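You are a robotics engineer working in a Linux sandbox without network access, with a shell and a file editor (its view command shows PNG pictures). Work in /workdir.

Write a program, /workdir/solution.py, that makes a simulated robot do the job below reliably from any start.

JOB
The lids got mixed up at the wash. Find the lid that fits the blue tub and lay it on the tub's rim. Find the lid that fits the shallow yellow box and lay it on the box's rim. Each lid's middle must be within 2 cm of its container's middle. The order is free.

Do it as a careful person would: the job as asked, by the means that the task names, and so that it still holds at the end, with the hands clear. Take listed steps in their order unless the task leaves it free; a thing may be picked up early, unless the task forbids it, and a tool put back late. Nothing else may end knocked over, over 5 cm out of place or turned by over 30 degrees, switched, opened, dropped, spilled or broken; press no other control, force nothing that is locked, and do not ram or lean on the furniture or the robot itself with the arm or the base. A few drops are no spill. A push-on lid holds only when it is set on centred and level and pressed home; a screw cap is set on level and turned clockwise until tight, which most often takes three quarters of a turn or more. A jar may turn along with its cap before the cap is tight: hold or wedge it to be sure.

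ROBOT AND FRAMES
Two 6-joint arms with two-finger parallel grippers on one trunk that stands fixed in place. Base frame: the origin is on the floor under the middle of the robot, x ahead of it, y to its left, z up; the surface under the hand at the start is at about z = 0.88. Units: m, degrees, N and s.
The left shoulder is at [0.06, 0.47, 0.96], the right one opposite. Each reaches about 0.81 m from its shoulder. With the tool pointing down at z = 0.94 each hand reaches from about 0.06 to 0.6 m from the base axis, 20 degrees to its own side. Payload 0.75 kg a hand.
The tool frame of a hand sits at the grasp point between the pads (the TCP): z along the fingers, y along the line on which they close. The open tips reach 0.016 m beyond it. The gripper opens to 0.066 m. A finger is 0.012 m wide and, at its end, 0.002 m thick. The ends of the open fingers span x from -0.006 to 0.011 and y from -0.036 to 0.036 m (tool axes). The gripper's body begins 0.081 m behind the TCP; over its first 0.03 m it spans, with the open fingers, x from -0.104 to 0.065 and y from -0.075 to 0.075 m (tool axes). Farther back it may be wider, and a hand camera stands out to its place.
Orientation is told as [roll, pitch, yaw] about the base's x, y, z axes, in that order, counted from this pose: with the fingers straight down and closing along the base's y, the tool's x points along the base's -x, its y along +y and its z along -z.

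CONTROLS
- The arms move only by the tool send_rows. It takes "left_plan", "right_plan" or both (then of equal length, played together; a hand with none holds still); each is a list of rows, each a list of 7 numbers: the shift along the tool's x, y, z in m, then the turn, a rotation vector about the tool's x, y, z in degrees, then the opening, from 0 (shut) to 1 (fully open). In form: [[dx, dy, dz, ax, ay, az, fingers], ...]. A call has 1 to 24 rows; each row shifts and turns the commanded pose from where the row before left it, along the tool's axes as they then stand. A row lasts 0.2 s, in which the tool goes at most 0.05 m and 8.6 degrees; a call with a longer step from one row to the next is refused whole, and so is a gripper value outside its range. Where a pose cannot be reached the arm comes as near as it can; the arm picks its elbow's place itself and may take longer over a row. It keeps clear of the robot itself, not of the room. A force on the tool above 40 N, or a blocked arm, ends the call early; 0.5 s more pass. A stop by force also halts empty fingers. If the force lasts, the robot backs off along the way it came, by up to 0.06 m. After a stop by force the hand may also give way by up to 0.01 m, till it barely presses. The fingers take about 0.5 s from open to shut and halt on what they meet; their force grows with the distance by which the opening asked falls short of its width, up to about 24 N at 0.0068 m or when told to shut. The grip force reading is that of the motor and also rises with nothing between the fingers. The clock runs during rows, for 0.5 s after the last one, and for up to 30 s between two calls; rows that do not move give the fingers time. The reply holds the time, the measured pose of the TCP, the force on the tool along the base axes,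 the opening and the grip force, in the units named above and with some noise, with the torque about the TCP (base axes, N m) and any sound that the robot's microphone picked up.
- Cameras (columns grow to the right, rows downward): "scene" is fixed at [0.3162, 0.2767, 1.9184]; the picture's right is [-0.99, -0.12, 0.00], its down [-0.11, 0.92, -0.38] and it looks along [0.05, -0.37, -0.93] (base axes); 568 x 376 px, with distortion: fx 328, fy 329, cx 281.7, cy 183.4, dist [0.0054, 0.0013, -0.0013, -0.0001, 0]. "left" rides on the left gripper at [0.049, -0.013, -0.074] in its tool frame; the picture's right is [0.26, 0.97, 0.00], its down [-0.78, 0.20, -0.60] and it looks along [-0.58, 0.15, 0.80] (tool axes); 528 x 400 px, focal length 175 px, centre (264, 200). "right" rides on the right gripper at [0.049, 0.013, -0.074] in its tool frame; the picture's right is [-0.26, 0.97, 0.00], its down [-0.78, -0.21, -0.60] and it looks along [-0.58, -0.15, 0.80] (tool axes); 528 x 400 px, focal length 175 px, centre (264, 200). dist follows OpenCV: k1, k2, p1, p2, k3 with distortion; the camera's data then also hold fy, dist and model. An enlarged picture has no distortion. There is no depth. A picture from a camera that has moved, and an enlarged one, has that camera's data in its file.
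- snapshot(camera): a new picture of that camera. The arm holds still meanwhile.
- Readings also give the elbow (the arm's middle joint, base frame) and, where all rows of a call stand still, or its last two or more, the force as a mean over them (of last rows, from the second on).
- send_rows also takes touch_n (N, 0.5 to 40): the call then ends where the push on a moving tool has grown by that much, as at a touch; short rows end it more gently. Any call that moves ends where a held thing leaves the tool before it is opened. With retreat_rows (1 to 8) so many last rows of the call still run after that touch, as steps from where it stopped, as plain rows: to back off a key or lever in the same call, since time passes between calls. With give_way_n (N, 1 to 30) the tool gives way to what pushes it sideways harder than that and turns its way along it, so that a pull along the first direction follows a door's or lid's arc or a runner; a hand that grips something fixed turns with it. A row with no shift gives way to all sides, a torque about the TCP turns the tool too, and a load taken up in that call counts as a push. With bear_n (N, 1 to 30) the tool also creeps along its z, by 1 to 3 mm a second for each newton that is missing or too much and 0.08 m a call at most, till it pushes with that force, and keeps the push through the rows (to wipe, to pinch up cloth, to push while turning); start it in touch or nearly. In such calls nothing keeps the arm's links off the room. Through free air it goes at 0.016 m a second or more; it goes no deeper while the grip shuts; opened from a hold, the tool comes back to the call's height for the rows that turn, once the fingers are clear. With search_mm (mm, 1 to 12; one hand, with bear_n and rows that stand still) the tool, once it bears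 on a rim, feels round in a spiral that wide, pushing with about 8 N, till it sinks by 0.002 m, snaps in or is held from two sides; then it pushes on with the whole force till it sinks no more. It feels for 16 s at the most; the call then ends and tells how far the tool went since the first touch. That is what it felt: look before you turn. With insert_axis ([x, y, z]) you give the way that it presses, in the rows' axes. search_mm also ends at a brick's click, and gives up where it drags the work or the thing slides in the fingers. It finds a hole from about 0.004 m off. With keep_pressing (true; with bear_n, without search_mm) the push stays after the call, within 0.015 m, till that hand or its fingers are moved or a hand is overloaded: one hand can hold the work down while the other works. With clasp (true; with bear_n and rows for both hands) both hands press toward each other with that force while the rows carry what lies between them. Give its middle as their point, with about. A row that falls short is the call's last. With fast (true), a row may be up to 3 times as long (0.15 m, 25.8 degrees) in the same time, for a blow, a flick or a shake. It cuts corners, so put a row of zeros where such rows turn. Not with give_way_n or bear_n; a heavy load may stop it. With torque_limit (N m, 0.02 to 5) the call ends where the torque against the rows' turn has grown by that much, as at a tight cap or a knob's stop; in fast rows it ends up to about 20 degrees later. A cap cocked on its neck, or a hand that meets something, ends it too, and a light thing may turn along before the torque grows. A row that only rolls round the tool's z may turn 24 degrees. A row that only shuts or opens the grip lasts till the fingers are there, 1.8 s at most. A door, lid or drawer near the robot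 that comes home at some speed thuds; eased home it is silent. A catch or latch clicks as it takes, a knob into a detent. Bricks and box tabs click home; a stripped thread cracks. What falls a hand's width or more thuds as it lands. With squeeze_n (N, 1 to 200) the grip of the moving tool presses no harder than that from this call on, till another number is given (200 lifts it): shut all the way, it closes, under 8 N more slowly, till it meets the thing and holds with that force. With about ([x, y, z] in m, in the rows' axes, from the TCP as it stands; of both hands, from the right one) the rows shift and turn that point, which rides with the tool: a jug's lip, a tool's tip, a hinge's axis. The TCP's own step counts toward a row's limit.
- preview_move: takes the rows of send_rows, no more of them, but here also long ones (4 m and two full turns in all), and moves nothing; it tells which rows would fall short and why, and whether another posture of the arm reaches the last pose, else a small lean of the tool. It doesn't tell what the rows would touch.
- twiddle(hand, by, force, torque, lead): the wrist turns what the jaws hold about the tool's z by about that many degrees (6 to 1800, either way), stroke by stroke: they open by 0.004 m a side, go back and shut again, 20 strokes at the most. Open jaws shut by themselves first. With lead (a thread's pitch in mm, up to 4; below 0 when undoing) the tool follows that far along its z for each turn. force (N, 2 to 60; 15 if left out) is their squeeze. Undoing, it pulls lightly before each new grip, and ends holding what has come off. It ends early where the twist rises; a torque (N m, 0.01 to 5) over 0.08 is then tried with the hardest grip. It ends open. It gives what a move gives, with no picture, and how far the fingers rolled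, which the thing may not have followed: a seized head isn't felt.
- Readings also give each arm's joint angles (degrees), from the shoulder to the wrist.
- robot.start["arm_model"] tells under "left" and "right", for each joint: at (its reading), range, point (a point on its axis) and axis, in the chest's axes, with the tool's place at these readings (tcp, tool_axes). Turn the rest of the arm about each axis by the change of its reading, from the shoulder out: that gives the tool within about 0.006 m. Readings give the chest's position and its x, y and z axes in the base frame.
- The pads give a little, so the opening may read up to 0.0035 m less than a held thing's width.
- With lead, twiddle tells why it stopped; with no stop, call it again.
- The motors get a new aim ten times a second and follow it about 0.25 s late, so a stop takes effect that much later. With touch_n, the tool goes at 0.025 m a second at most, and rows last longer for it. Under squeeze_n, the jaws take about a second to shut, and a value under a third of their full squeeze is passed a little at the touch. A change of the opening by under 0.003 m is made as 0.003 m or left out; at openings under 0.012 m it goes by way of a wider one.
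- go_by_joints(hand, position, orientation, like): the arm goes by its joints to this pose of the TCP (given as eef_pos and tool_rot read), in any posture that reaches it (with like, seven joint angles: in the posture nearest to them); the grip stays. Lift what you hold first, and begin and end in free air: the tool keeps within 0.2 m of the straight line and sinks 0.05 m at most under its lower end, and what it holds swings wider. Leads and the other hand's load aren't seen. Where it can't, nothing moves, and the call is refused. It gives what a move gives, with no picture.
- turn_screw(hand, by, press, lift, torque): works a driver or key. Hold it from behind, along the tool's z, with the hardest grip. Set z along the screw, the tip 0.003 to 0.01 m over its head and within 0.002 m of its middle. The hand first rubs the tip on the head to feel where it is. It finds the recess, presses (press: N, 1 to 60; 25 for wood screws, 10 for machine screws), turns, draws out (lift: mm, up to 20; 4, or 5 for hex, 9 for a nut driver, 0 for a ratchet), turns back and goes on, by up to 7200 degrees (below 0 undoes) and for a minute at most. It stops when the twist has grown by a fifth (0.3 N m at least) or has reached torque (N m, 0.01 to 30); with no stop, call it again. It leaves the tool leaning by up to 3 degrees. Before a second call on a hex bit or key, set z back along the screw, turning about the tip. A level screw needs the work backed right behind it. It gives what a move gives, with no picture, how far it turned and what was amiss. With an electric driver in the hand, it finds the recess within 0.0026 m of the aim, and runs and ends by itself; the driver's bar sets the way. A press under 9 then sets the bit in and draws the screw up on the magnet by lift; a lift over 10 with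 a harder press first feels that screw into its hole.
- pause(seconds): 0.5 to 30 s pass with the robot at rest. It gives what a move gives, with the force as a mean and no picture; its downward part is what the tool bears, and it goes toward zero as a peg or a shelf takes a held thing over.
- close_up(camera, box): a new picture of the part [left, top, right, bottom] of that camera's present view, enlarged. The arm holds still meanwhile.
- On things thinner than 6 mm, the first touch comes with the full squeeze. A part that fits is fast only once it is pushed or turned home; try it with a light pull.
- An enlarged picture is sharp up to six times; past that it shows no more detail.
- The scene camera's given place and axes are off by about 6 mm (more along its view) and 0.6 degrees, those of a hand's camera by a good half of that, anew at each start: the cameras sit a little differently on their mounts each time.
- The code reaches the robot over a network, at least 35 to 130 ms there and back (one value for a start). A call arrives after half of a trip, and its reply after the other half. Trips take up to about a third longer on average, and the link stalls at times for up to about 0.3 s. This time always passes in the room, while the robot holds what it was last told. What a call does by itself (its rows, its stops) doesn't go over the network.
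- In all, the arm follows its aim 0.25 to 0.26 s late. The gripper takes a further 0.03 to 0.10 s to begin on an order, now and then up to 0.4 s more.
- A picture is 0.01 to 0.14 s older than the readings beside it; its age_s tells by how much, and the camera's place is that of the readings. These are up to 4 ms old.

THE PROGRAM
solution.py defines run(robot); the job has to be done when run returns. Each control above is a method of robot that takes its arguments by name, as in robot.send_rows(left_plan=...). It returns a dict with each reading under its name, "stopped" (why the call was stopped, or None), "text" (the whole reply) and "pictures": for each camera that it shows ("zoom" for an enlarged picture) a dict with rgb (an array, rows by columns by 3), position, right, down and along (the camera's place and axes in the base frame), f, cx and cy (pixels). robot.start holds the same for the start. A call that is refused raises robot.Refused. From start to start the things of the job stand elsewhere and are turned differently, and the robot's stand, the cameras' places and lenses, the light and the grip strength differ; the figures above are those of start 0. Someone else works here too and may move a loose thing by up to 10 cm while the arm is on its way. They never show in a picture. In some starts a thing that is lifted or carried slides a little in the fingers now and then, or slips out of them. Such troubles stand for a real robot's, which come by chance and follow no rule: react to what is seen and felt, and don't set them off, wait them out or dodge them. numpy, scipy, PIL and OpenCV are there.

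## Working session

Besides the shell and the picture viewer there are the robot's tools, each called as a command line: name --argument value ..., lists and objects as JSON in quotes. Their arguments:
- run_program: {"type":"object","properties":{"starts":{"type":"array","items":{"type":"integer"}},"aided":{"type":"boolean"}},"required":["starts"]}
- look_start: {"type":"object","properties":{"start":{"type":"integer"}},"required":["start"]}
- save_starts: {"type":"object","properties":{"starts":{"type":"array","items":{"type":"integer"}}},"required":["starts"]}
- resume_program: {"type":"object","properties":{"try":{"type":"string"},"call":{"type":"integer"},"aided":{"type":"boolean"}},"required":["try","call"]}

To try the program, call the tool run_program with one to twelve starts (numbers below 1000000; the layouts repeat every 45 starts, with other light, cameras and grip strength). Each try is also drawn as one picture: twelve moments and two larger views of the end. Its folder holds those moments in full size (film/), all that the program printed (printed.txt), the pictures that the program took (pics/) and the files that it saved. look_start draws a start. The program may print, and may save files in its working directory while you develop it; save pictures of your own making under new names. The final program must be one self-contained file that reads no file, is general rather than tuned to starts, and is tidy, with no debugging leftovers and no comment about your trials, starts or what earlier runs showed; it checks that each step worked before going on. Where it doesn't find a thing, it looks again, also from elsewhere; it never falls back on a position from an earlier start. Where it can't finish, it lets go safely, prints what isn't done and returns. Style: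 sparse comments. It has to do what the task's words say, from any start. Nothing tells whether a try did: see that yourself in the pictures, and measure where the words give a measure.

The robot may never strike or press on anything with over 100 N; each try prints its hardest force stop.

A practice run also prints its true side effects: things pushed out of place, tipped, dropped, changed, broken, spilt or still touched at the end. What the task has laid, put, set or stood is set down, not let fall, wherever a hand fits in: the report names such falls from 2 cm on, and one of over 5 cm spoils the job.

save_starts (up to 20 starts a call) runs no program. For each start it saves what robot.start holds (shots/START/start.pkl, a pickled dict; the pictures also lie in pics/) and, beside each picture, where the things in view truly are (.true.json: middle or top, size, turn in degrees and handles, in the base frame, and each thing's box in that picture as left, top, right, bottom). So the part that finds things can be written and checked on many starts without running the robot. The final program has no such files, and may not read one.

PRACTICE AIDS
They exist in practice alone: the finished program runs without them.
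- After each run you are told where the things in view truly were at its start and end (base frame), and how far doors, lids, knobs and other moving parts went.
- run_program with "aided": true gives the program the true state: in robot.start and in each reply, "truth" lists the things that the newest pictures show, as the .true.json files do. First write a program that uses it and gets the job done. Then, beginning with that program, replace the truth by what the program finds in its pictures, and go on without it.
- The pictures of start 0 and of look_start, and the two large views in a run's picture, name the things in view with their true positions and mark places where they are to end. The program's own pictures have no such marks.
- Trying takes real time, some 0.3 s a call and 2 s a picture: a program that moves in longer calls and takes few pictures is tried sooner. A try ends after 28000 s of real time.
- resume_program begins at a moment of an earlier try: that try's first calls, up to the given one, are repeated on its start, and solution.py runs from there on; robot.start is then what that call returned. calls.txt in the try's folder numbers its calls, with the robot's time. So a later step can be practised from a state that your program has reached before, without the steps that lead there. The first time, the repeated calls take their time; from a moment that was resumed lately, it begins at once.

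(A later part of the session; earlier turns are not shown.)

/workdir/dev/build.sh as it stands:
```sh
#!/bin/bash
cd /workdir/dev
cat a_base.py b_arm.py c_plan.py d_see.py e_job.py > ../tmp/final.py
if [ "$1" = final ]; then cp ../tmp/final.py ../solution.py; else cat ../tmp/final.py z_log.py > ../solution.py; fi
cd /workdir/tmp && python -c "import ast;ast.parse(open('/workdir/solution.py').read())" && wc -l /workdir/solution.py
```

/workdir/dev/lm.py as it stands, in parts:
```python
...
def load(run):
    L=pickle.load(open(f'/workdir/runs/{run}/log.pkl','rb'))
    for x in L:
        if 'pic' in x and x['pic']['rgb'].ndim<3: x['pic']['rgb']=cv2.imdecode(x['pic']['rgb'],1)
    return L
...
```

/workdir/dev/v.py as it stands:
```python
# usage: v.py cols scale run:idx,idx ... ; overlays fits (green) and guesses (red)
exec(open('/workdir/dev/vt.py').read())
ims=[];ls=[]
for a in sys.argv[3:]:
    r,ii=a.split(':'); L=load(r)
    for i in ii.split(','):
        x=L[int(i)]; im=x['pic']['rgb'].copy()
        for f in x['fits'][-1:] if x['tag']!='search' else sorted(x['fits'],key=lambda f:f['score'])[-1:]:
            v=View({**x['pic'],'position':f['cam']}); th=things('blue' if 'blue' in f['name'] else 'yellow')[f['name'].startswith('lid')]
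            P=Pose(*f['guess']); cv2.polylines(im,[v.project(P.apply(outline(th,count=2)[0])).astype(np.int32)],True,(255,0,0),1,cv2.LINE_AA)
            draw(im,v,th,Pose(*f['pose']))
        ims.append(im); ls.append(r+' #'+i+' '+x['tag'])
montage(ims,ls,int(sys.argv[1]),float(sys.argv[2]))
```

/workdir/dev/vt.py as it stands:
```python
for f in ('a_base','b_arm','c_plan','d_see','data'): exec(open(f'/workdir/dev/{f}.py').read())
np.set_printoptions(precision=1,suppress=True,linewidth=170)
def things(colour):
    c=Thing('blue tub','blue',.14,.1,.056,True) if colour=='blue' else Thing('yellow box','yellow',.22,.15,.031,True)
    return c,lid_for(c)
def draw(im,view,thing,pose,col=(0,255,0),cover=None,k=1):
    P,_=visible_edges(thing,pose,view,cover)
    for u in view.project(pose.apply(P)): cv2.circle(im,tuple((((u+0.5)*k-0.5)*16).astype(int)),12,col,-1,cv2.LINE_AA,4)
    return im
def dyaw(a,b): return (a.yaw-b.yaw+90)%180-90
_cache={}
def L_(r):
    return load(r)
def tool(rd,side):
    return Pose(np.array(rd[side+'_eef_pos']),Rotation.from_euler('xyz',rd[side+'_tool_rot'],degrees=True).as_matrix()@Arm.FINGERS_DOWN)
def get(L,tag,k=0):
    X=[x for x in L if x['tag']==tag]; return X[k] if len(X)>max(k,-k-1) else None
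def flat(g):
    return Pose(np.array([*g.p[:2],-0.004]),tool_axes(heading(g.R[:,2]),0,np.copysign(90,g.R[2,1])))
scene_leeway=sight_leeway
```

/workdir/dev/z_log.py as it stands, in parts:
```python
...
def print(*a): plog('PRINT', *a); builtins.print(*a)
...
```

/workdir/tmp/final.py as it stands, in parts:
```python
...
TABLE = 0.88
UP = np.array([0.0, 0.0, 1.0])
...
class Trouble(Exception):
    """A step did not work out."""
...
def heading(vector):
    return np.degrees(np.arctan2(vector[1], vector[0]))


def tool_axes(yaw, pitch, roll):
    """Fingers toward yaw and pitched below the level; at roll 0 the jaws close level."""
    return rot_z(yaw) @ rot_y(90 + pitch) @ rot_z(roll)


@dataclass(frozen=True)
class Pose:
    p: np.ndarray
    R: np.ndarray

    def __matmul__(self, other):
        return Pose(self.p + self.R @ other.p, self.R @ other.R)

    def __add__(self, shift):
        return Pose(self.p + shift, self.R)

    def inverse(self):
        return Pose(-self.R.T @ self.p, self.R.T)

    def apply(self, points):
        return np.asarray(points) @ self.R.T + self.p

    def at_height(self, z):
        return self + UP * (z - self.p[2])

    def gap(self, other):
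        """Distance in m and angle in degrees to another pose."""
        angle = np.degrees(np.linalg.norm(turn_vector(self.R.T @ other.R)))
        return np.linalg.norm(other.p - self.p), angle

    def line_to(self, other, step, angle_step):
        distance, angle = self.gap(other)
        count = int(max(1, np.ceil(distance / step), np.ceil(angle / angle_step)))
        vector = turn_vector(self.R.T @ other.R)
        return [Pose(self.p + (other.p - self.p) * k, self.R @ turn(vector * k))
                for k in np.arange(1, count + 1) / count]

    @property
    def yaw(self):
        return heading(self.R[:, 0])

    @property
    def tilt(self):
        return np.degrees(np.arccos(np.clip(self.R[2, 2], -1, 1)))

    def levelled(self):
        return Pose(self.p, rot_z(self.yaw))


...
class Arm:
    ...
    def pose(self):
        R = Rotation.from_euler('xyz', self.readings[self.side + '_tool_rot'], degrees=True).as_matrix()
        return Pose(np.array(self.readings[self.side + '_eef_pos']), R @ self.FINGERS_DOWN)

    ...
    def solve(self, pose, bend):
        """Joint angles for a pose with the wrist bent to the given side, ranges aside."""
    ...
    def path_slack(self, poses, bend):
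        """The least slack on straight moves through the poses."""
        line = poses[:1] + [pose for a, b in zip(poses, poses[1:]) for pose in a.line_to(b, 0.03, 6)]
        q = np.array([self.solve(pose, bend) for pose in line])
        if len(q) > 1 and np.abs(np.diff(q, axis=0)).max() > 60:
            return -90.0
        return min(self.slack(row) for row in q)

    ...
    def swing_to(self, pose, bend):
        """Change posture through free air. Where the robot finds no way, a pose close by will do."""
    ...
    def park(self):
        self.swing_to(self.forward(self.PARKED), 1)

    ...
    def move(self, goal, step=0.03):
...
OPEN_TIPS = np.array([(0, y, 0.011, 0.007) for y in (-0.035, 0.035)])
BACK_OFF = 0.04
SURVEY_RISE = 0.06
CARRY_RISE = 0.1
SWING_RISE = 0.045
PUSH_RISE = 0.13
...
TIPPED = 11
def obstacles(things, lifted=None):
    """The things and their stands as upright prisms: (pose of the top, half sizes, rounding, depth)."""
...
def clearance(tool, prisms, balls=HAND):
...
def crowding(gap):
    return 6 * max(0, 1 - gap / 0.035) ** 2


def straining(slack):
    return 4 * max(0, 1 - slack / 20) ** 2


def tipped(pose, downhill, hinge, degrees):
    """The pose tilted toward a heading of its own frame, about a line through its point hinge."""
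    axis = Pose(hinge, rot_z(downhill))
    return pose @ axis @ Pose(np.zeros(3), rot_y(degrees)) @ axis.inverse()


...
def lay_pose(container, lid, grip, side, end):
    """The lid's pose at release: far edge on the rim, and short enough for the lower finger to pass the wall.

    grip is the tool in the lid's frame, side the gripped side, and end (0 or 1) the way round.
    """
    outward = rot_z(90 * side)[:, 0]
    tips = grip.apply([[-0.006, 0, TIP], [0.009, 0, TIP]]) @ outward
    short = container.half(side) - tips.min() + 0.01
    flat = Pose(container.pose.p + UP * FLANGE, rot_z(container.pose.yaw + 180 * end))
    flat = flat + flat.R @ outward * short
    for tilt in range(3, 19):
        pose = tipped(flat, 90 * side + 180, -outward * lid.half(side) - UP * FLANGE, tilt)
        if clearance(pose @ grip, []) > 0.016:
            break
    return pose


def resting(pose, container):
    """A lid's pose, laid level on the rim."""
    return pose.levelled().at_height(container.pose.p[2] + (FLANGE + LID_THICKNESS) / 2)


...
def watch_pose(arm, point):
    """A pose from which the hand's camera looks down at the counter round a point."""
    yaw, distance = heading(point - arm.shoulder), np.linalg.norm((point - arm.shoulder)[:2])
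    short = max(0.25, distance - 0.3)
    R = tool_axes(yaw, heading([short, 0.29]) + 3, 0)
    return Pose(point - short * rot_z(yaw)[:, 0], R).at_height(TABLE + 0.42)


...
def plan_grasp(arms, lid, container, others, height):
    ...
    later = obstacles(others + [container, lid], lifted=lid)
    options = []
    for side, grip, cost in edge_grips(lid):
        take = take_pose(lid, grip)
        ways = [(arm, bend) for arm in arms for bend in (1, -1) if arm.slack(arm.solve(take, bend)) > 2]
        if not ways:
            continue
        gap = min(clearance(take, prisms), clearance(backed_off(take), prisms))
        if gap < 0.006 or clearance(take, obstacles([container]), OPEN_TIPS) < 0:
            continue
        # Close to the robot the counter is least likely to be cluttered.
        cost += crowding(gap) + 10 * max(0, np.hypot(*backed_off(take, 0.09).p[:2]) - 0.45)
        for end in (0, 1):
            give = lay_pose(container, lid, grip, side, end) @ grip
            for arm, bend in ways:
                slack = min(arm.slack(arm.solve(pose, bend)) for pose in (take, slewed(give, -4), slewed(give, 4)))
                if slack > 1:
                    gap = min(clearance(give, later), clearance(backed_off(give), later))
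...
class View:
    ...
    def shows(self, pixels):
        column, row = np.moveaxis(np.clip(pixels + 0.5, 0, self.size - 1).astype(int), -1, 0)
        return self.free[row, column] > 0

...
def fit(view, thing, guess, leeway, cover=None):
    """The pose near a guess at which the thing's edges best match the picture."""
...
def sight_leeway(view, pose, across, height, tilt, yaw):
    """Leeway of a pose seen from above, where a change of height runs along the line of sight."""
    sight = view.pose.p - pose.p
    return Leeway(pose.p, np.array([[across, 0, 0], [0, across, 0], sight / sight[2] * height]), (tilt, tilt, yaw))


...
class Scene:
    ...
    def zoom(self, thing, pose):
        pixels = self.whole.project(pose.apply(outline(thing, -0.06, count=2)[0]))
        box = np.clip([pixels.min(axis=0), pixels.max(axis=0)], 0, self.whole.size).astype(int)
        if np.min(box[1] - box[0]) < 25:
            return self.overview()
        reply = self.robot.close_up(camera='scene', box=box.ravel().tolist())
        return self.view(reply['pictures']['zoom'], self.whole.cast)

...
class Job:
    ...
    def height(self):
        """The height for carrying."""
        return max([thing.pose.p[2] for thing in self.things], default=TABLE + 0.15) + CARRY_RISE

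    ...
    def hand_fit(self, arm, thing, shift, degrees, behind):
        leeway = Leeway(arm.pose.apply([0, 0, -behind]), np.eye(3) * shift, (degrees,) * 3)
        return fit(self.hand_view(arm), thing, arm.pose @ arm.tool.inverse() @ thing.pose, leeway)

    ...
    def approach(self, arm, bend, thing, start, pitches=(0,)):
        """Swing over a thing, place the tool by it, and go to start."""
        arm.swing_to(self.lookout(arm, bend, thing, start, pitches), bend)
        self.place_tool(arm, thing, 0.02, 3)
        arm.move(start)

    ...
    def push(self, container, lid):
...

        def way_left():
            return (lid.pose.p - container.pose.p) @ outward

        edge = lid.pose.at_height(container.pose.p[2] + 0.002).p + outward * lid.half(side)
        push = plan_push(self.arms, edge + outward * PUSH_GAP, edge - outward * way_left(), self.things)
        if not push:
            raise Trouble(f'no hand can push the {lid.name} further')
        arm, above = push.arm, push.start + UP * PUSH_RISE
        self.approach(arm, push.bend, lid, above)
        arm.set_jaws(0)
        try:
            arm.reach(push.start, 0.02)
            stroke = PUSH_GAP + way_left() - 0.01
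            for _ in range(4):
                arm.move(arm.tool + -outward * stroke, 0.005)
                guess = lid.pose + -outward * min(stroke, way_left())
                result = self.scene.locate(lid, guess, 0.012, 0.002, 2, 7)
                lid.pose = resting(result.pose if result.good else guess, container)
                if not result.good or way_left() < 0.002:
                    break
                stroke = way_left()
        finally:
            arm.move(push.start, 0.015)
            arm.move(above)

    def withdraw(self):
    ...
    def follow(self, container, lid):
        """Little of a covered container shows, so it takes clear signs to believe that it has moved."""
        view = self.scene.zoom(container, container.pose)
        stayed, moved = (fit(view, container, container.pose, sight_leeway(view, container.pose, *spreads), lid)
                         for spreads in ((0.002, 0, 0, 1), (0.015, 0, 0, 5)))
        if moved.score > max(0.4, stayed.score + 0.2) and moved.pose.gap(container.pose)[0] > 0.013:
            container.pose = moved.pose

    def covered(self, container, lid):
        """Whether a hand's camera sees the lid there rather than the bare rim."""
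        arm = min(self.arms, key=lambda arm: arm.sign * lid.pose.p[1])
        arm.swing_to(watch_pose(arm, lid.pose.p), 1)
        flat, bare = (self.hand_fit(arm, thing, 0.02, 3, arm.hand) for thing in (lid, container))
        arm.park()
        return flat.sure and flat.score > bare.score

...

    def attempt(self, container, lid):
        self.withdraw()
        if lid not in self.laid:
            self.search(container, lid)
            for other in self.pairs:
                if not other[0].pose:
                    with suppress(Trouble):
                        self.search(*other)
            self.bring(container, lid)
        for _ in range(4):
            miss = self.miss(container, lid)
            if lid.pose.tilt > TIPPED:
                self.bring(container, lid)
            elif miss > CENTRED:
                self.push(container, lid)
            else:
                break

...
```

```bash
cd /workdir/dev; python - <<'E'
import pickle, numpy as np
np.set_printoptions(precision=1, suppress=True, linewidth=200)
for r,rg in (('036_start32',range(47,57)),('031_start66',range(48,60))):
    L=pickle.load(open(f'/workdir/runs/{r}/log.pkl','rb'))
    for i in rg:
        x=L[i]; rd=x['rd']; T=x['truth']
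        print(i,x['tag'][-22:],np.array(rd['right_eef_pos'])*1000,rd['right_tool_rot'],rd['right_force'],[np.array(T[n]['centre'])*1000 for n in ('yellow food box','yellow food box lid','mixing bowl')])
    print(T['mixing bowl'])
E
python v.py 3 0.8 036_start32:53,54,55
```

```text
47 hover/hover/check_hold [ 562.5 -105.2 1041.7] [-83.4, -3.6, 74.2] [-11.2, -14.3, -0.5] [array([ 660., -120., 1006.]), array([ 624., -119., 1039.]), array([ 660., -120.,  935.])]
48 hover/hover/check_hold [ 562.5 -104.8 1036.2] [-85.5, -4.2, 74.7] [3.2, 1.4, 4.4] [array([ 660., -120., 1006.]), array([ 624., -118., 1037.]), array([ 660., -120.,  935.])]
49 ttempt/bring/seen_past [ 562.5 -104.8 1036.2] [-85.5, -4.2, 74.7] [3.2, 1.4, 4.4] [array([ 660., -120., 1006.]), array([ 624., -118., 1037.]), array([ 660., -120.,  935.])]
50 attempt/miss [ 262.1 -611.4 1233. ] [0.2, -49.3, -35.0] [4.4, -4.9, 6.2] [array([ 660., -120., 1006.]), array([ 623., -118., 1024.]), array([ 660., -120.,  935.])]
51 attempt/miss/follow [ 262.1 -611.4 1233. ] [0.2, -49.3, -35.0] [4.4, -4.9, 6.2] [array([ 660., -120., 1006.]), array([ 623., -118., 1024.]), array([ 660., -120.,  935.])]
52 oach/lookout/hand_view [ 262.1 -611.4 1233. ] [0.2, -49.3, -35.0] [4.4, -4.9, 6.2] [array([ 660., -120., 1006.]), array([ 623., -118., 1024.]), array([ 660., -120.,  935.])]
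53 vey/hand_fit/hand_view [ 499.4 -130.8 1142.7] [0.1, -29.1, 39.7] [-19.2, -14.7, -14.8] [array([ 660., -120., 1006.]), array([ 623., -118., 1024.]), array([ 660., -120.,  935.])]
54 attempt/push [ 573.  -132.2 1021.4] [4.9, -28.0, 34.9] [-23.1, -14.1, -8.5] [array([ 660., -120., 1006.]), array([ 659., -117., 1022.]), array([ 660., -120.,  935.])]
55 attempt/miss [ 261.  -611.7 1231.9] [-0.1, -48.8, -35.1] [2.8, -4.6, 8.7] [array([ 656., -120., 1006.]), array([ 656., -117., 1022.]), array([ 655., -120.,  935.])]
56 attempt/miss/follow [ 261.  -611.7 1231.9] [-0.1, -48.8, -35.1] [2.8, -4.6, 8.7] [array([ 656., -120., 1006.]), array([ 656., -117., 1022.]), array([ 655., -120.,  935.])]
{'name': 'mixing bowl', 'centre': [0.655, -0.12, 0.935], 'size': [0.21, 0.21, 0.111], 'yaw': 90.0, 'tilt': 0, 'foot_top_z': [0.88, 0.991]}
48 _tool/survey/hand_view [ 434.2 -355.3 1157.3] [69.9, -0.6, -174.8] [-12.6, -12.9, -6.9] [array([ 610., -220., 1006.]), array([ 530., -450., 1009.]), array([ 610., -220.,  935.])]
49 _tool/survey/hand_view [ 429.4 -328.3 1087. ] [86.6, 1.4, -174.6] [15.2, 13.3, -2.3] [array([ 610., -220., 1006.]), array([ 530., -450., 1009.]), array([ 610., -220.,  935.])]
50 /aim/lookout/hand_view [ 435.7 -372.4 1134.8] [93.4, 1.3, -174.0] [1.7, 0.4, -7.8] [array([ 610., -220., 1006.]), array([ 534., -447., 1126.]), array([ 610., -220.,  935.])]
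51 /check_hold/check_hold [ 463.6 -340.2 1132.5] [93.1, 1.2, -84.1] [12.6, 6.7, -1.5] [array([ 610., -220., 1006.]), array([ 528., -255., 1131.]), array([ 610., -220.,  935.])]
52 extra [ 463.6 -340.2 1132.5] [93.1, 1.2, -84.1] [12.6, 6.7, -1.5] [array([ 610., -220., 1006.]), array([ 528., -255., 1131.]), array([ 610., -220.,  935.])]
53 pt/bring/aim/seen_past [ 463.6 -340.2 1132.5] [93.1, 1.2, -84.1] [12.6, 6.7, -1.5] [array([ 610., -220., 1006.]), array([ 528., -255., 1131.]), array([ 610., -220.,  935.])]
54 /check_hold/check_hold [ 510.3 -302.4 1085.7] [89.9, -1.5, -84.2] [0.5, 0.3, 6.3] [array([ 610., -220., 1006.]), array([ 576., -219., 1075.]), array([ 610., -220.,  935.])]
55 extra [ 510.3 -302.4 1085.7] [89.9, -1.5, -84.2] [0.5, 0.3, 6.3] [array([ 610., -220., 1006.]), array([ 576., -219., 1075.]), array([ 610., -220.,  935.])]
56 /check_hold/check_hold [ 511.1 -303.3 1061.8] [90.0, -1.5, -83.1] [0.5, 2.0, 7.2] [array([ 610., -220., 1006.]), array([ 576., -221., 1052.]), array([ 610., -220.,  935.])]
57 extra [ 511.1 -303.3 1061.8] [90.0, -1.5, -83.1] [0.5, 2.0, 7.2] [array([ 610., -220., 1006.]), array([ 576., -221., 1052.]), array([ 610., -220.,  935.])]
58 /check_hold/check_hold [ 508.8 -301.1 1044.5] [89.5, -1.7, -82.9] [1.1, -1.8, 6.9] [array([ 610., -220., 1006.]), array([ 574., -219., 1033.]), array([ 610., -220.,  935.])]
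59 extra [ 508.8 -301.1 1044.5] [89.5, -1.7, -82.9] [1.1, -1.8, 6.9] [array([ 610., -220., 1006.]), array([ 574., -219., 1033.]), array([ 610., -220.,  935.])]
{'name': 'mixing bowl', 'centre': [0.61, -0.22, 0.935], 'size': [0.21, 0.21, 0.111], 'yaw': 90.0, 'tilt': 0, 'foot_top_z': [0.88, 0.991]}
```

View /workdir/tmp/a.png

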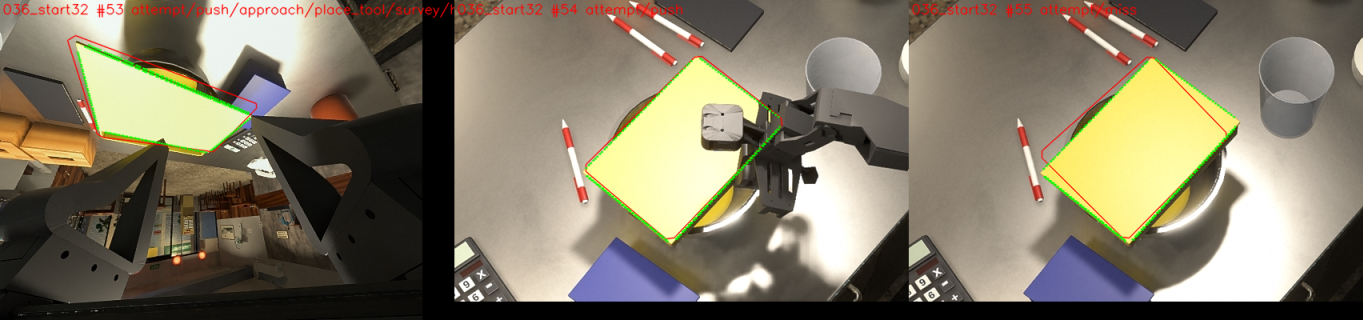

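```bash
cd /workdir/dev; python - <<'E'
def sub(s,a,b):
    assert s.count(a)==1,(a,s.count(a))
    return s.replace(a,b)
c=open('c_plan.py').read()
c=sub(c,"""        if gap < 0.006 or clearance(take, obstacles([container]), OPEN_TIPS) < 0:
""","""        if gap < 0.006 or clearance(take, []) < TABLE_GAP or clearance(take, obstacles([container]), OPEN_TIPS) < 0:
""")
c=sub(c,"if clearance(pose @ grip, []) > 0.016:","if clearance(pose @ grip, []) > TABLE_GAP:")
c=sub(c,"BACK_OFF = 0.04\n","BACK_OFF = 0.04\nTABLE_GAP = 0.016\n")
a=c.index("@dataclass\nclass Push")
c=c[:a]+'''@dataclass
class Push:
    arm: Arm
    bend: int
    above: Pose
    start: Pose
    finish: Pose
    cost: float


def plan_push(arms, start, finish, things):
    """Shut fingers, pointing steeply down, whose leading edge goes from one point to another."""
    prisms = obstacles(things)
    way = (finish - start) / np.linalg.norm(finish - start)
    section = np.array([[-0.009, 0, 0.003], [0.011, 0, 0.003], [0.001, -0.005, 0.003], [0.001, 0.005, 0.003]])
    options = []
    for pitch, slant, roll in itertools.product((50, 60, 72, 85), range(-180, 180, 20), (0, 90, -90, 180)):
        if abs(slant) > 100 and pitch < 72:
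            continue
        R = tool_axes(heading(way) + slant, pitch, roll)
        edge = max(section @ R.T, key=lambda point: point @ way)
        ends = [Pose(start - edge, R), Pose(finish - edge, R)]
        gap = min(clearance(pose, prisms) for pose in ends)
        if gap < 0.006:
            continue
        for arm, bend, rise in itertools.product(arms, (1, -1), (UP, R[:, 2] / R[2, 2])):
            poses = [ends[0] + rise * PUSH_RISE] + ends
            slack = min(arm.slack(arm.solve(pose, bend)) for pose in poses)
            if slack > 2:
                cost = (straining(slack) + crowding(gap) + ((pitch - 68) / 15) ** 2 + abs(slant) / 60
                        + 0.3 * (roll % 180 != 0))
                options.append(Push(arm, bend, *poses, cost))
    for push in sorted(options, key=lambda option: option.cost):
        if push.arm.path_slack([push.above, push.start, push.finish], push.bend) > 2:
            return push
    return None


'''
open('c_plan.py','w').write(c)
s=open('e_job.py').read()
s=sub(s,"default=TABLE + 0.15","default=TABLE + 0.08")
s=sub(s,"""        arm, above = push.arm, push.start + UP * PUSH_RISE
        self.approach(arm, push.bend, lid, above)
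""","""        arm = push.arm
        self.approach(arm, push.bend, lid, push.above)
""")
s=sub(s,"""            arm.move(push.start, 0.015)
            arm.move(above)
""","""            arm.move(arm.tool + (outward + UP) * 0.015, 0.008)
            arm.move(push.above)
""")
a=s.index("    def covered(self"); b=s.index("    def attempt(self")
s=s[:a]+'''    def likeliest(self, rivals):
        """Of things that may be at one place, the one that a hand's camera sees there, if any."""
        place = rivals[0].pose.p
        arm = min(self.arms, key=lambda arm: arm.sign * place[1])
        arm.swing_to(watch_pose(arm, place), 1)
        fits = {thing: self.hand_fit(arm, thing, 0.02, 3, arm.hand) for thing in rivals}
        arm.park()
        best = max(fits, key=lambda thing: fits[thing].score)
        return best if fits[best].sure else None

    def miss(self, container, lid):
        """Measure a laid lid afresh, flat or with a corner dipped in, and tell how far it is off centre."""
        self.withdraw()
        guess = resting(lid.pose, container)
        view = self.scene.zoom(lid, guess)
        flat = fit(view, lid, guess, sight_leeway(view, guess, 0.012, 0.002, 3.5, 7))
        bare = fit(view, container, guess, sight_leeway(view, guess, 0.012, 0.005, 0, 7))
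        dips = (tipped(guess, corner, np.zeros(3), 22) for corner in (55, 125, 235, 305))
        dipped = max((fit(view, lid, dip, sight_leeway(view, guess, 0.012, 0.005, 7, 5)) for dip in dips),
                     key=lambda result: result.score)
        if flat.good and flat.score > bare.score:
            rivals = [replace(lid, pose=flat.pose.levelled())]
        else:
            rivals = [container, replace(lid, pose=guess)]
        # From above, a tilt hardly shows.
        if dipped.sure and dipped.pose.tilt > TIPPED and dipped.score > flat.score + 0.08:
            rivals.append(replace(lid, pose=dipped.pose))
        found = len(rivals) > 1 and self.likeliest(rivals) or rivals[0]
        if found is container:
            self.laid.discard(lid)
            raise Trouble(f'the {lid.name} is not seen on the rim')
        lid.pose = found.pose
        self.follow(container, lid)
        return np.linalg.norm((lid.pose.p - container.pose.p)[:2])

'''+s[b:]
open('e_job.py','w').write(s)
E
./build.sh; awk 'length>120{print FILENAME": "FNR}' ../tmp/final.py; time python t32.py 6 32 34 35 40 42 33 14 10 22 3
```

```text
1258 /workdir/solution.py
[0.26 0.61 1.24] 0.3058433749486818 0.3000220825206038 0.1997218315557916 11.238361982377008
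32 b[0.59 0.06] 2/1@60 2/1@72 2/1@72 1/1@60 1/1@60 2/1@60 | y[ 0.66 -0.12] 5/2@50 5/3@50 5/2@50 5/2@50 5/2@60 5/2@50
34 b[0.48 0.07] 6/1@60 5/4@72 4/1@72 4/1@60 6/1@60 4/1@72 | y[ 0.56 -0.22] 4/0@72 3/0@72 4/0@72 4/0@72 4/0@72 4/0@72
35 b[0.38 0.13] 3/4@60 2/3@60 3/4@60 3/3@60 3/4@60 3/4@60 | y[ 0.56 -0.17] 4/0@72 4/0@72 3/0@72 3/0@72 5/1@72 3/0@72
40 b[0.48 0.12] 2/0@72 2/0@72 2/0@72 2/0@72 2/0@72 2/0@72 | y[ 0.66 -0.12] 5/2@60 6/2@50 5/1@60 5/2@50 5/2@50 6/2@50
42 b[0.47 0.05] 5/0@72 4/0@72 5/0@72 5/0@72 5/0@72 4/0@72 | y[ 0.61 -0.17] 4/0@72 5/0@72 4/0@72 6/0@72 6/1@60 3/0@72
33 b[ 0.37 -0.03] 4/0@72 4/0@72 5/2@85 5/0@72 4/0@72 4/0@72 | y[ 0.56 -0.22] 3/0@72 4/0@72 3/0@72 4/0@72 4/0@72 7/0@72
14 b[0.35 0.07] 2/2@72 2/2@72 2/2@72 2/2@72 2/2@72 2/2@72 | y[ 0.56 -0.22] 5/0@72 4/0@72 3/0@72 2/0@72 3/0@72 7/0@72
10 b[0.37 0.08] 4/0@72 4/0@72 5/0@72 5/0@72 5/0@72 5/0@72 | y[ 0.56 -0.12] 4/0@72 4/0@72 4/0@72 4/0@72 4/1@72 4/0@72
22 b[0.41 0.11] 2/1@72 2/1@72 2/1@72 2/2@72 2/2@72 1/2@72 | y[ 0.56 -0.17] 3/0@72 2/0@72 4/0@72 4/0@72 3/0@72 3/0@72
 3 b[ 0.38 -0.02] 3/2@72 3/1@72 4/0@72 4/2@72 3/1@72 4/2@72 | y[ 0.56 -0.22] 4/0@72 4/0@72 3/0@72 3/0@72 3/0@72 4/0@72
real	0m59.915s
user	1m54.652s
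sys	0m0.072s
```

```bash
cd /workdir; ls; ls dev; wc -l dev/*.py solution.py; cat dev/build.sh; ls runs | tail -5
```

```text
dev
pics
runs
shots
solution.py
start0
tmp
a_base.py
aided.py
b_arm.py
build.sh
c_plan.py
cover.py
d_see.py
data.py
e1.py
e2.py
e3.py
e_job.py
lg.sh
lib0.py
lm.py
mont.py
plantest.py
pm.py
pt2.py
pt3.py
pt4.py
show.py
sum.sh
t1.py
t10.py
t11.py
t12.py
t13.py
t14.py
t15.py
t16.py
t17.py
t18.py
t19.py
t2.py
t20.py
t21.py
t22.py
t23.py
t24.py
t25.py
t26.py
t27.py
t28.py
t29.py
t3.py
t30.py
t31.py
t32.py
t4.py
t5.py
t6.py
t7.py
t8.py
t9.py
v.py
vt.py
y_data.py
y_dbg.py
y_fault.py
z_log.py
   130 dev/a_base.py
    95 dev/aided.py
   159 dev/b_arm.py
   211 dev/c_plan.py
    19 dev/cover.py
   323 dev/d_see.py
     7 dev/data.py
    25 dev/e1.py
    32 dev/e2.py
    17 dev/e3.py
   364 dev/e_job.py
    80 dev/lib0.py
    22 dev/lm.py
    11 dev/mont.py
    25 dev/plantest.py
     4 dev/pm.py
    11 dev/pt2.py
    28 dev/pt3.py
    30 dev/pt4.py
     4 dev/show.py
    18 dev/t1.py
     5 dev/t10.py
    24 dev/t11.py
    15 dev/t12.py
    15 dev/t13.py
    30 dev/t14.py
     5 dev/t15.py
    17 dev/t16.py
    14 dev/t17.py
    18 dev/t18.py
    17 dev/t19.py
     7 dev/t2.py
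    11 dev/t20.py
    21 dev/t21.py
    10 dev/t22.py
    33 dev/t23.py
    22 dev/t24.py
     9 dev/t25.py
    13 dev/t26.py
    19 dev/t27.py
    12 dev/t28.py
    19 dev/t29.py
    13 dev/t3.py
    27 dev/t30.py
     3 dev/t31.py
    35 dev/t32.py
    24 dev/t4.py
    22 dev/t5.py
    22 dev/t6.py
    17 dev/t7.py
    19 dev/t8.py
    15 dev/t9.py
    13 dev/v.py
    20 dev/vt.py
     9 dev/y_data.py
    26 dev/y_dbg.py
    47 dev/y_fault.py
    71 dev/z_log.py
  1258 solution.py
  3592 total
#!/bin/bash
cd /workdir/dev
cat a_base.py b_arm.py c_plan.py d_see.py e_job.py > ../tmp/final.py
if [ "$1" = final ]; then cp ../tmp/final.py ../solution.py; else cat ../tmp/final.py z_log.py > ../solution.py; fi
cd /workdir/tmp && python -c "import ast;ast.parse(open('/workdir/solution.py').read())" && wc -l /workdir/solution.py
035_start43
036_start32
036_start33
036_start34
036_start40
```

```bash
cd /workdir/dev; cat a_base.py b_arm.py c_plan.py
```

```text
"""Lay the fitting lids on the blue tub and on the yellow box.

A lid is wider than the jaws open, so it is pinched by its faces at an edge, laid on the rim
a little short so that the lower finger stays outside the wall, and then pushed to the middle.
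"""
import itertools
import warnings
from contextlib import suppress
from dataclasses import dataclass, replace

import cv2
import numpy as np
from scipy import ndimage
from scipy.spatial.transform import Rotation

TABLE = 0.88
UP = np.array([0.0, 0.0, 1.0])
TIP = 0.016
LID_THICKNESS = 0.008
FLANGE = 0.004
OVERHANG = 0.002
WALL = 0.003
STAND_RADIUS = 0.05


class Trouble(Exception):
    """A step did not work out."""


def rot_y(degrees):
    c, s = np.cos(np.radians(degrees)), np.sin(np.radians(degrees))
    return np.array([[c, 0, s], [0, 1, 0], [-s, 0, c]])


def rot_z(degrees):
    c, s = np.cos(np.radians(degrees)), np.sin(np.radians(degrees))
    return np.array([[c, -s, 0], [s, c, 0], [0, 0, 1]])


def turn(vector):
    return Rotation.from_rotvec(vector).as_matrix()


def turn_vector(R):
    return Rotation.from_matrix(R).as_rotvec()


def heading(vector):
    return np.degrees(np.arctan2(vector[1], vector[0]))


def tool_axes(yaw, pitch, roll):
    """Fingers toward yaw and pitched below the level; at roll 0 the jaws close level."""
    return rot_z(yaw) @ rot_y(90 + pitch) @ rot_z(roll)


@dataclass(frozen=True)
class Pose:
    p: np.ndarray
    R: np.ndarray

    def __matmul__(self, other):
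        return Pose(self.p + self.R @ other.p, self.R @ other.R)

    def __add__(self, shift):
        return Pose(self.p + shift, self.R)

    def inverse(self):
        return Pose(-self.R.T @ self.p, self.R.T)

    def apply(self, points):
        return np.asarray(points) @ self.R.T + self.p

    def at_height(self, z):
        return self + UP * (z - self.p[2])

    def gap(self, other):
        """Distance in m and angle in degrees to another pose."""
        angle = np.degrees(np.linalg.norm(turn_vector(self.R.T @ other.R)))
        return np.linalg.norm(other.p - self.p), angle

    def line_to(self, other, step, angle_step):
        distance, angle = self.gap(other)
        count = int(max(1, np.ceil(distance / step), np.ceil(angle / angle_step)))
        vector = turn_vector(self.R.T @ other.R)
        return [Pose(self.p + (other.p - self.p) * k, self.R @ turn(vector * k))
                for k in np.arange(1, count + 1) / count]

    @property
    def yaw(self):
        return heading(self.R[:, 0])

    @property
    def tilt(self):
        return np.degrees(np.arccos(np.clip(self.R[2, 2], -1, 1)))

    def levelled(self):
        return Pose(self.p, rot_z(self.yaw))


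@dataclass(eq=False)
class Thing:
    """A box-shaped thing. Its pose is the middle of its top, with x along its length."""
    name: str
    colour: str
    length: float
    width: float
    height: float
    hollow: bool
    pose: Pose = None
    stand: Pose = None

    def half(self, side):
        """Distance from the middle to a side; sides count quarter turns from +x."""
        return (self.length, self.width)[side % 2] / 2

    @property
    def depth(self):
        return self.height if self.hollow else LID_THICKNESS

    @property
    def raised(self):
        return self.pose.p[2] - self.depth > TABLE + 0.045


def lid_for(container):
    return Thing('lid of the ' + container.name, container.colour, container.length + 2 * OVERHANG,
                 container.width + 2 * OVERHANG, FLANGE, False)


class Arm:
    """Kinematics and straight moves of one arm, with the joints' friction lag fed forward.

    pose is the tool as read from the motors, tool is where the cameras place it, and error lies between them.
    """
    JOINTS = [0, 1, 3, 4, 5, 6]
    LAG = np.array([0.25, 0.85, 0.55, 0.3, 0.35, 0.3])
    PARKED = np.array([-35.0, -45.0, 105.0, 0.0, 70.0, 0.0])
    FINGERS_DOWN = np.diag([-1.0, 1.0, -1.0])

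    def __init__(self, robot, side, readings):
        self.robot, self.side, self.readings = robot, side, readings
        model = robot.start['arm_model'][side]
        points = np.array(model['point']) + robot.start['chest position']
        tcp = np.array(model['tcp']) + robot.start['chest position']
        self.sign = -1 if side == 'left' else 1
        self.limits = np.array(model['range'])[self.JOINTS]
        self.shoulder = points[1]
        upper = points[3] - points[1]
        self.upper = np.linalg.norm(upper)
        self.fore = np.linalg.norm(points[5] - points[3])
        self.hand = np.linalg.norm(tcp - points[5])
        outward = rot_z(self.sign * model['at'][0])[:, 0]
        self.crook = np.degrees(np.arctan2(upper @ outward, upper[2])) - model['at'][1]
        self.opening = 1.0
        self.error = Pose(np.zeros(3), np.eye(3))
        self.sag = np.array([0.0, -0.7, -0.35, 0.0, 0.0, 0.0])
        self.command = self.forward(self.joints + self.sag)

    @property
    def pose(self):
        R = Rotation.from_euler('xyz', self.readings[self.side + '_tool_rot'], degrees=True).as_matrix()
        return Pose(np.array(self.readings[self.side + '_eef_pos']), R @ self.FINGERS_DOWN)

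    @property
    def tool(self):
        return self.pose @ self.error

    @tool.setter
    def tool(self, seen):
        self.error = self.pose.inverse() @ seen

    @property
    def joints(self):
        return np.array(self.readings[self.side + '_joint angles'])[self.JOINTS]

    @property
    def width(self):
        return self.readings[self.side + '_gripper_width']

    def elbow(self, q):
        return self.shoulder + rot_z(self.sign * q[0]) @ rot_y(q[1] + self.crook)[:, 2] * self.upper

    def forward(self, q):
        fore = rot_z(self.sign * q[0]) @ rot_y(q[1] + q[2])
        R = fore @ rot_z(self.sign * q[3]) @ rot_y(q[4]) @ rot_z(self.sign * q[5])
        return Pose(self.elbow(q) + fore[:, 2] * self.fore + R[:, 2] * self.hand, R)

    def solve(self, pose, bend):
        """Joint angles for a pose with the wrist bent to the given side, ranges aside."""
        wrist = pose.p - self.hand * pose.R[:, 2] - self.shoulder
        cosine = (wrist @ wrist - self.upper ** 2 - self.fore ** 2) / (2 * self.upper * self.fore)
        fold = np.arccos(np.clip(cosine, -1, 1))
        lean = np.arctan2(np.hypot(*wrist[:2]), wrist[2]) - np.arctan2(
            self.fore * np.sin(fold), self.upper + self.fore * np.cos(fold))
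        swing, lift, fold = heading(wrist), np.degrees(lean) - self.crook, np.degrees(fold) + self.crook
        M = (rot_z(swing) @ rot_y(lift + fold)).T @ pose.R
        return np.array([self.sign * swing, lift, fold, self.sign * heading(bend * M[:2, 2]),
                         bend * np.degrees(np.arccos(np.clip(M[2, 2], -1, 1))),
                         self.sign * heading(bend * M[2, :2] * [-1, 1])])

    def slack(self, q):
        """Degrees left to the nearest joint stop, stretched or folded elbow, or straight wrist."""
        stops = np.minimum(q - self.limits[:, 0], self.limits[:, 1] - q).min()
        return min(stops, q[2] - self.crook - 18, 168 - q[2], abs(q[4]) - 14, 115 - abs(q[0]))

    def path_slack(self, poses, bend):
        """The least slack on straight moves through the poses."""
        line = poses[:1] + [pose for a, b in zip(poses, poses[1:]) for pose in a.line_to(b, 0.03, 6)]
        q = np.array([self.solve(pose, bend) for pose in line])
        if len(q) > 1 and np.abs(np.diff(q, axis=0)).max() > 60:
            return -90.0
        return min(self.slack(row) for row in q)

    @property
    def bend(self):
        return 1 if self.joints[4] >= 0 else -1

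    def note(self, reply):
        self.readings.update(reply)
        if reply['stopped'] or any('out of reach' in key for key in reply):
            self.command = self.forward(self.joints + self.sag)
        if reply['stopped']:
            raise Trouble(f"the {self.side} arm stopped: {reply['stopped']}")

    def swing_to(self, pose, bend):
        """Change posture through free air. Where the robot finds no way, a pose close by will do."""
        like = np.insert(self.solve(pose, bend), 2, 0).tolist()
        with warnings.catch_warnings():
            warnings.simplefilter('ignore')
            angles = Rotation.from_matrix(pose.R @ self.FINGERS_DOWN).as_euler('xyz', degrees=True).tolist()
        for goal in (pose + UP * rise for rise in (0, 0.003, 0.006, 0.009)):
            with suppress(self.robot.Refused):
                reply = self.robot.go_by_joints(hand=self.side, position=goal.p.tolist(), orientation=angles, like=like)
                self.command, self.error = goal, Pose(np.zeros(3), np.eye(3))
                return self.note(reply)
        raise Trouble(f'the {self.side} arm finds no way to its next pose')

    @property
    def parked(self):
        return np.abs(self.joints - self.PARKED).max() < 6

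    def park(self):
        self.swing_to(self.forward(self.PARKED), 1)

    def send(self, rows):
        for first in range(0, len(rows), 24):
            self.note(self.robot.send_rows(**{self.side + '_plan': rows[first:first + 24]}))

    def move(self, goal, step=0.03):
        goal, bend = goal @ self.error.inverse(), self.bend
        q = self.solve(self.pose, bend)
        lag = self.solve(self.command, bend) - q - self.sag
        line = self.pose.line_to(goal, step, 200 * step)
        swiftest = np.abs(np.diff([q] + [self.solve(pose, bend) for pose in line], axis=0)).max()
        if swiftest > 12:
            step *= max(0.25, 12 / swiftest)
            line = self.pose.line_to(goal, step, 200 * step)
        rows, travel = [], np.zeros(6)
        for pose in line:
            change = (self.solve(pose, bend) - q + 180) % 360 - 180
            q = q + change
            lag = np.clip(lag + change * 2.5, np.minimum(lag, -self.LAG), np.maximum(lag, self.LAG))
            travel = np.where(travel * change > 0, travel + change, change)
            for aim in self.command.line_to(self.forward(q + self.sag + lag), 0.048, 8.4):
                row = self.command.inverse() @ aim
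                rows.append([*row.p.tolist(), *np.degrees(turn_vector(row.R)).tolist(), self.opening])
                self.command = aim
        self.send(rows)
        if self.bend == bend:
            seen = self.solve(self.command, bend) - self.solve(self.pose, bend) - self.LAG * np.sign(travel)
            self.sag += np.where(np.abs(travel) > 1, 0.6, 0) * np.clip(seen - self.sag, -2, 2)

    def reach(self, goal, step=0.03, within=0.0015):
        """Move, and correct by the readings until the tool is there."""
        for _ in range(5):
            self.move(goal, step)
            distance, angle = self.tool.gap(goal)
            if distance < within and angle < 0.8:
                return
        if distance > 0.012:
            raise Trouble(f'the {self.side} hand does not get to its goal')

    def set_jaws(self, opening, rows=1):
        stages = np.linspace(self.opening, opening, rows + 1)[1:]
        self.opening = float(opening)
        self.send([[0, 0, 0, 0, 0, 0, float(stage)] for stage in stages])


# The hand as balls (x, y, z, radius) in the tool frame: rail, camera, bracket, motor, wrist, finger roots.
HAND = np.array(
    [(x, y, -0.087, 0.012) for x in (-0.012, 0.012) for y in (-0.064, -0.04, 0.04, 0.064)]
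    + [(0.052, 0, -0.077, 0.025), (-0.045, 0, -0.1, 0.025), (-0.087, 0, -0.118, 0.028)]
    + [(0, 0, -0.11, 0.036), (0, 0, -0.15, 0.038), (0, 0, -0.2, 0.045)]
    + [(x, y, -0.05, 0.014) for x in (-0.016, 0.016) for y in (-0.04, 0.04)])
OPEN_TIPS = np.array([(0, y, 0.011, 0.007) for y in (-0.035, 0.035)])
BACK_OFF = 0.04
TABLE_GAP = 0.016
SURVEY_RISE = 0.06
CARRY_RISE = 0.1
SWING_RISE = 0.045
PUSH_RISE = 0.13
PUSH_GAP = 0.025
TIPPED = 11


def obstacles(things, lifted=None):
    """The things and their stands as upright prisms: (pose of the top, half sizes, rounding, depth)."""
    prisms = []
    for thing in things:
        if thing is not lifted:
            prisms.append((thing.pose.levelled(), np.array([thing.half(0), thing.half(1)]), 0, thing.depth))
        if thing.stand:
            prisms.append((thing.stand, np.zeros(2), thing.half(0) - 0.005 if thing.hollow else STAND_RADIUS, 1))
    return prisms


def clearance(tool, prisms, balls=HAND):
    points, radii = tool.apply(balls[:, :3]), balls[:, 3]
    least = (points[:, 2] - radii).min() - TABLE
    for top, half, rounding, depth in prisms:
        local = (points - top.p) @ top.R
        beside = np.linalg.norm(np.maximum(np.abs(local[:, :2]) - half, 0), axis=1) - rounding
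        above = np.maximum(local[:, 2], -depth - local[:, 2])
        least = min(least, (np.hypot(np.maximum(beside, 0), np.maximum(above, 0)) - radii).min())
    return least


def backed_off(tool, distance=BACK_OFF):
    return tool + -distance * rot_z(heading(tool.R[:, 2]))[:, 0]


def crowding(gap):
    return 6 * max(0, 1 - gap / 0.035) ** 2


def straining(slack):
    return 4 * max(0, 1 - slack / 20) ** 2


def tipped(pose, downhill, hinge, degrees):
    """The pose tilted toward a heading of its own frame, about a line through its point hinge."""
    axis = Pose(hinge, rot_z(downhill))
    return pose @ axis @ Pose(np.zeros(3), rot_y(degrees)) @ axis.inverse()


def take_pose(lid, grip):
    """The tool's pose for the pinch. A level lid gets tipped on its stand, which keeps the hand's rail high."""
    if lid.pose.tilt > TIPPED:
        return lid.pose @ grip
    inward = grip.R[:, 2]
    lever = STAND_RADIUS - grip.p @ inward
    tilt = min(8, np.degrees(0.015 / lever))
    return tipped(lid.pose.levelled(), heading(inward), inward * STAND_RADIUS - UP * LID_THICKNESS, tilt) @ grip


def lay_pose(container, lid, grip, side, end):
    """The lid's pose at release: far edge on the rim, and short enough for the lower finger to pass the wall.

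    grip is the tool in the lid's frame, side the gripped side, and end (0 or 1) the way round.
    """
    outward = rot_z(90 * side)[:, 0]
    tips = grip.apply([[-0.006, 0, TIP], [0.009, 0, TIP]]) @ outward
    short = container.half(side) - tips.min() + 0.01
    flat = Pose(container.pose.p + UP * FLANGE, rot_z(container.pose.yaw + 180 * end))
    flat = flat + flat.R @ outward * short
    for tilt in range(3, 19):
        pose = tipped(flat, 90 * side + 180, -outward * lid.half(side) - UP * FLANGE, tilt)
        if clearance(pose @ grip, []) > TABLE_GAP:
            break
    return pose


def resting(pose, container):
    """A lid's pose, laid level on the rim."""
    return pose.levelled().at_height(container.pose.p[2] + (FLANGE + LID_THICKNESS) / 2)


@dataclass
class Grasp:
    arm: Arm
    bend: int
    grip: Pose
    side: int
    end: int
    cost: float


def edge_grips(lid):
    """Pinches at the lid's edges whose lower finger misses the stand: (side, tool in the lid's frame, cost)."""
    for side, slant, roll in itertools.product(range(4), range(-40, 41, 5), (-90, 90)):
        reach = lid.half(side + 1) - 0.022
        for along in np.linspace(-reach, reach, 2 * int(reach / 0.015) + 1):
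            free = STAND_RADIUS + 0.003
            depth = min(0.02, lid.half(side) - np.sqrt(max(0, free ** 2 - max(0, abs(along) - 0.008) ** 2)))
            if depth > 0.016:
                R = tool_axes(90 * side + 180 + slant, 0, roll)
                tip = rot_z(90 * side) @ [lid.half(side) - depth, along, -LID_THICKNESS / 2]
                cost = (slant / 25) ** 2 + (along / reach) ** 2
                yield side, Pose(tip - R[:, 2] * TIP, R), cost


def carried(tool, height, pitch=0):
    """The tool raised, with its jaws closing upright."""
    return Pose(tool.p, tool_axes(heading(tool.R[:, 2]), pitch, np.copysign(90, tool.R[2, 1]))).at_height(height)


def aloft(tool, height):
    """Where swings to and from a pose near the work begin and end."""
    return carried(tool, height + SWING_RISE, 20)


def watch_pose(arm, point):
    """A pose from which the hand's camera looks down at the counter round a point."""
    yaw, distance = heading(point - arm.shoulder), np.linalg.norm((point - arm.shoulder)[:2])
    short = max(0.25, distance - 0.3)
    R = tool_axes(yaw, heading([short, 0.29]) + 3, 0)
    return Pose(point - short * rot_z(yaw)[:, 0], R).at_height(TABLE + 0.42)


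def slewed(tool, degrees):
    return Pose(tool.p, rot_z(degrees) @ tool.R)


def plan_grasp(arms, lid, container, others, height):
    """The arm, pinch and way round with the most room at both ends of the carry."""
    prisms = obstacles(others + [container, lid])
    later = obstacles(others + [container, lid], lifted=lid)
    options = []
    for side, grip, cost in edge_grips(lid):
        take = take_pose(lid, grip)
        ways = [(arm, bend) for arm in arms for bend in (1, -1) if arm.slack(arm.solve(take, bend)) > 2]
        if not ways:
            continue
        gap = min(clearance(take, prisms), clearance(backed_off(take), prisms))
        if gap < 0.006 or clearance(take, []) < TABLE_GAP or clearance(take, obstacles([container]), OPEN_TIPS) < 0:
            continue
        # Close to the robot the counter is least likely to be cluttered.
        cost += crowding(gap) + 10 * max(0, np.hypot(*backed_off(take, 0.09).p[:2]) - 0.45)
        for end in (0, 1):
            give = lay_pose(container, lid, grip, side, end) @ grip
            for arm, bend in ways:
                slack = min(arm.slack(arm.solve(pose, bend)) for pose in (take, slewed(give, -4), slewed(give, 4)))
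                if slack > 1:
                    gap = min(clearance(give, later), clearance(backed_off(give), later))
                    if gap > 0.006:
                        total = cost + crowding(gap) + 0.7 * (arm.sign * grip.R[2, 1] < 0)
                        options.append((Grasp(arm, bend, grip, side, end, total + 1.5 * straining(slack)), take, give))
    best = None
    for grasp, take, give in sorted(options, key=lambda option: option[0].cost):
        if best and grasp.cost >= best.cost:
            break
        ready = backed_off(take)
        path = [aloft(ready, height), ready + UP * SURVEY_RISE, ready, take, carried(take, height),
                carried(give, height), give, backed_off(give), carried(backed_off(give), height)]
        slack = grasp.arm.path_slack(path, grasp.bend)
        grasp.cost += 0.3 * straining(slack)
        if slack > 2 and (best is None or grasp.cost < best.cost):
            best = grasp
    return best


@dataclass
class Push:
    arm: Arm
    bend: int
    above: Pose
    start: Pose
    finish: Pose
    cost: float


def plan_push(arms, start, finish, things):
    """Shut fingers, pointing steeply down, whose leading edge goes from one point to another."""
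    prisms = obstacles(things)
    way = (finish - start) / np.linalg.norm(finish - start)
    section = np.array([[-0.009, 0, 0.003], [0.011, 0, 0.003], [0.001, -0.005, 0.003], [0.001, 0.005, 0.003]])
    options = []
    for pitch, slant, roll in itertools.product((50, 60, 72, 85), range(-180, 180, 20), (0, 90, -90, 180)):
        if abs(slant) > 100 and pitch < 72:
            continue
        R = tool_axes(heading(way) + slant, pitch, roll)
        edge = max(section @ R.T, key=lambda point: point @ way)
        ends = [Pose(start - edge, R), Pose(finish - edge, R)]
        gap = min(clearance(pose, prisms) for pose in ends)
        if gap < 0.006:
            continue
        for arm, bend, rise in itertools.product(arms, (1, -1), (UP, R[:, 2] / R[2, 2])):
            poses = [ends[0] + rise * PUSH_RISE] + ends
            slack = min(arm.slack(arm.solve(pose, bend)) for pose in poses)
            if slack > 2:
                cost = (straining(slack) + crowding(gap) + ((pitch - 68) / 15) ** 2 + abs(slant) / 60
                        + 0.3 * (roll % 180 != 0))
                options.append(Push(arm, bend, *poses, cost))
    for push in sorted(options, key=lambda option: option.cost):
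        if push.arm.path_slack([push.above, push.start, push.finish], push.bend) > 2:
            return push
    return None
```

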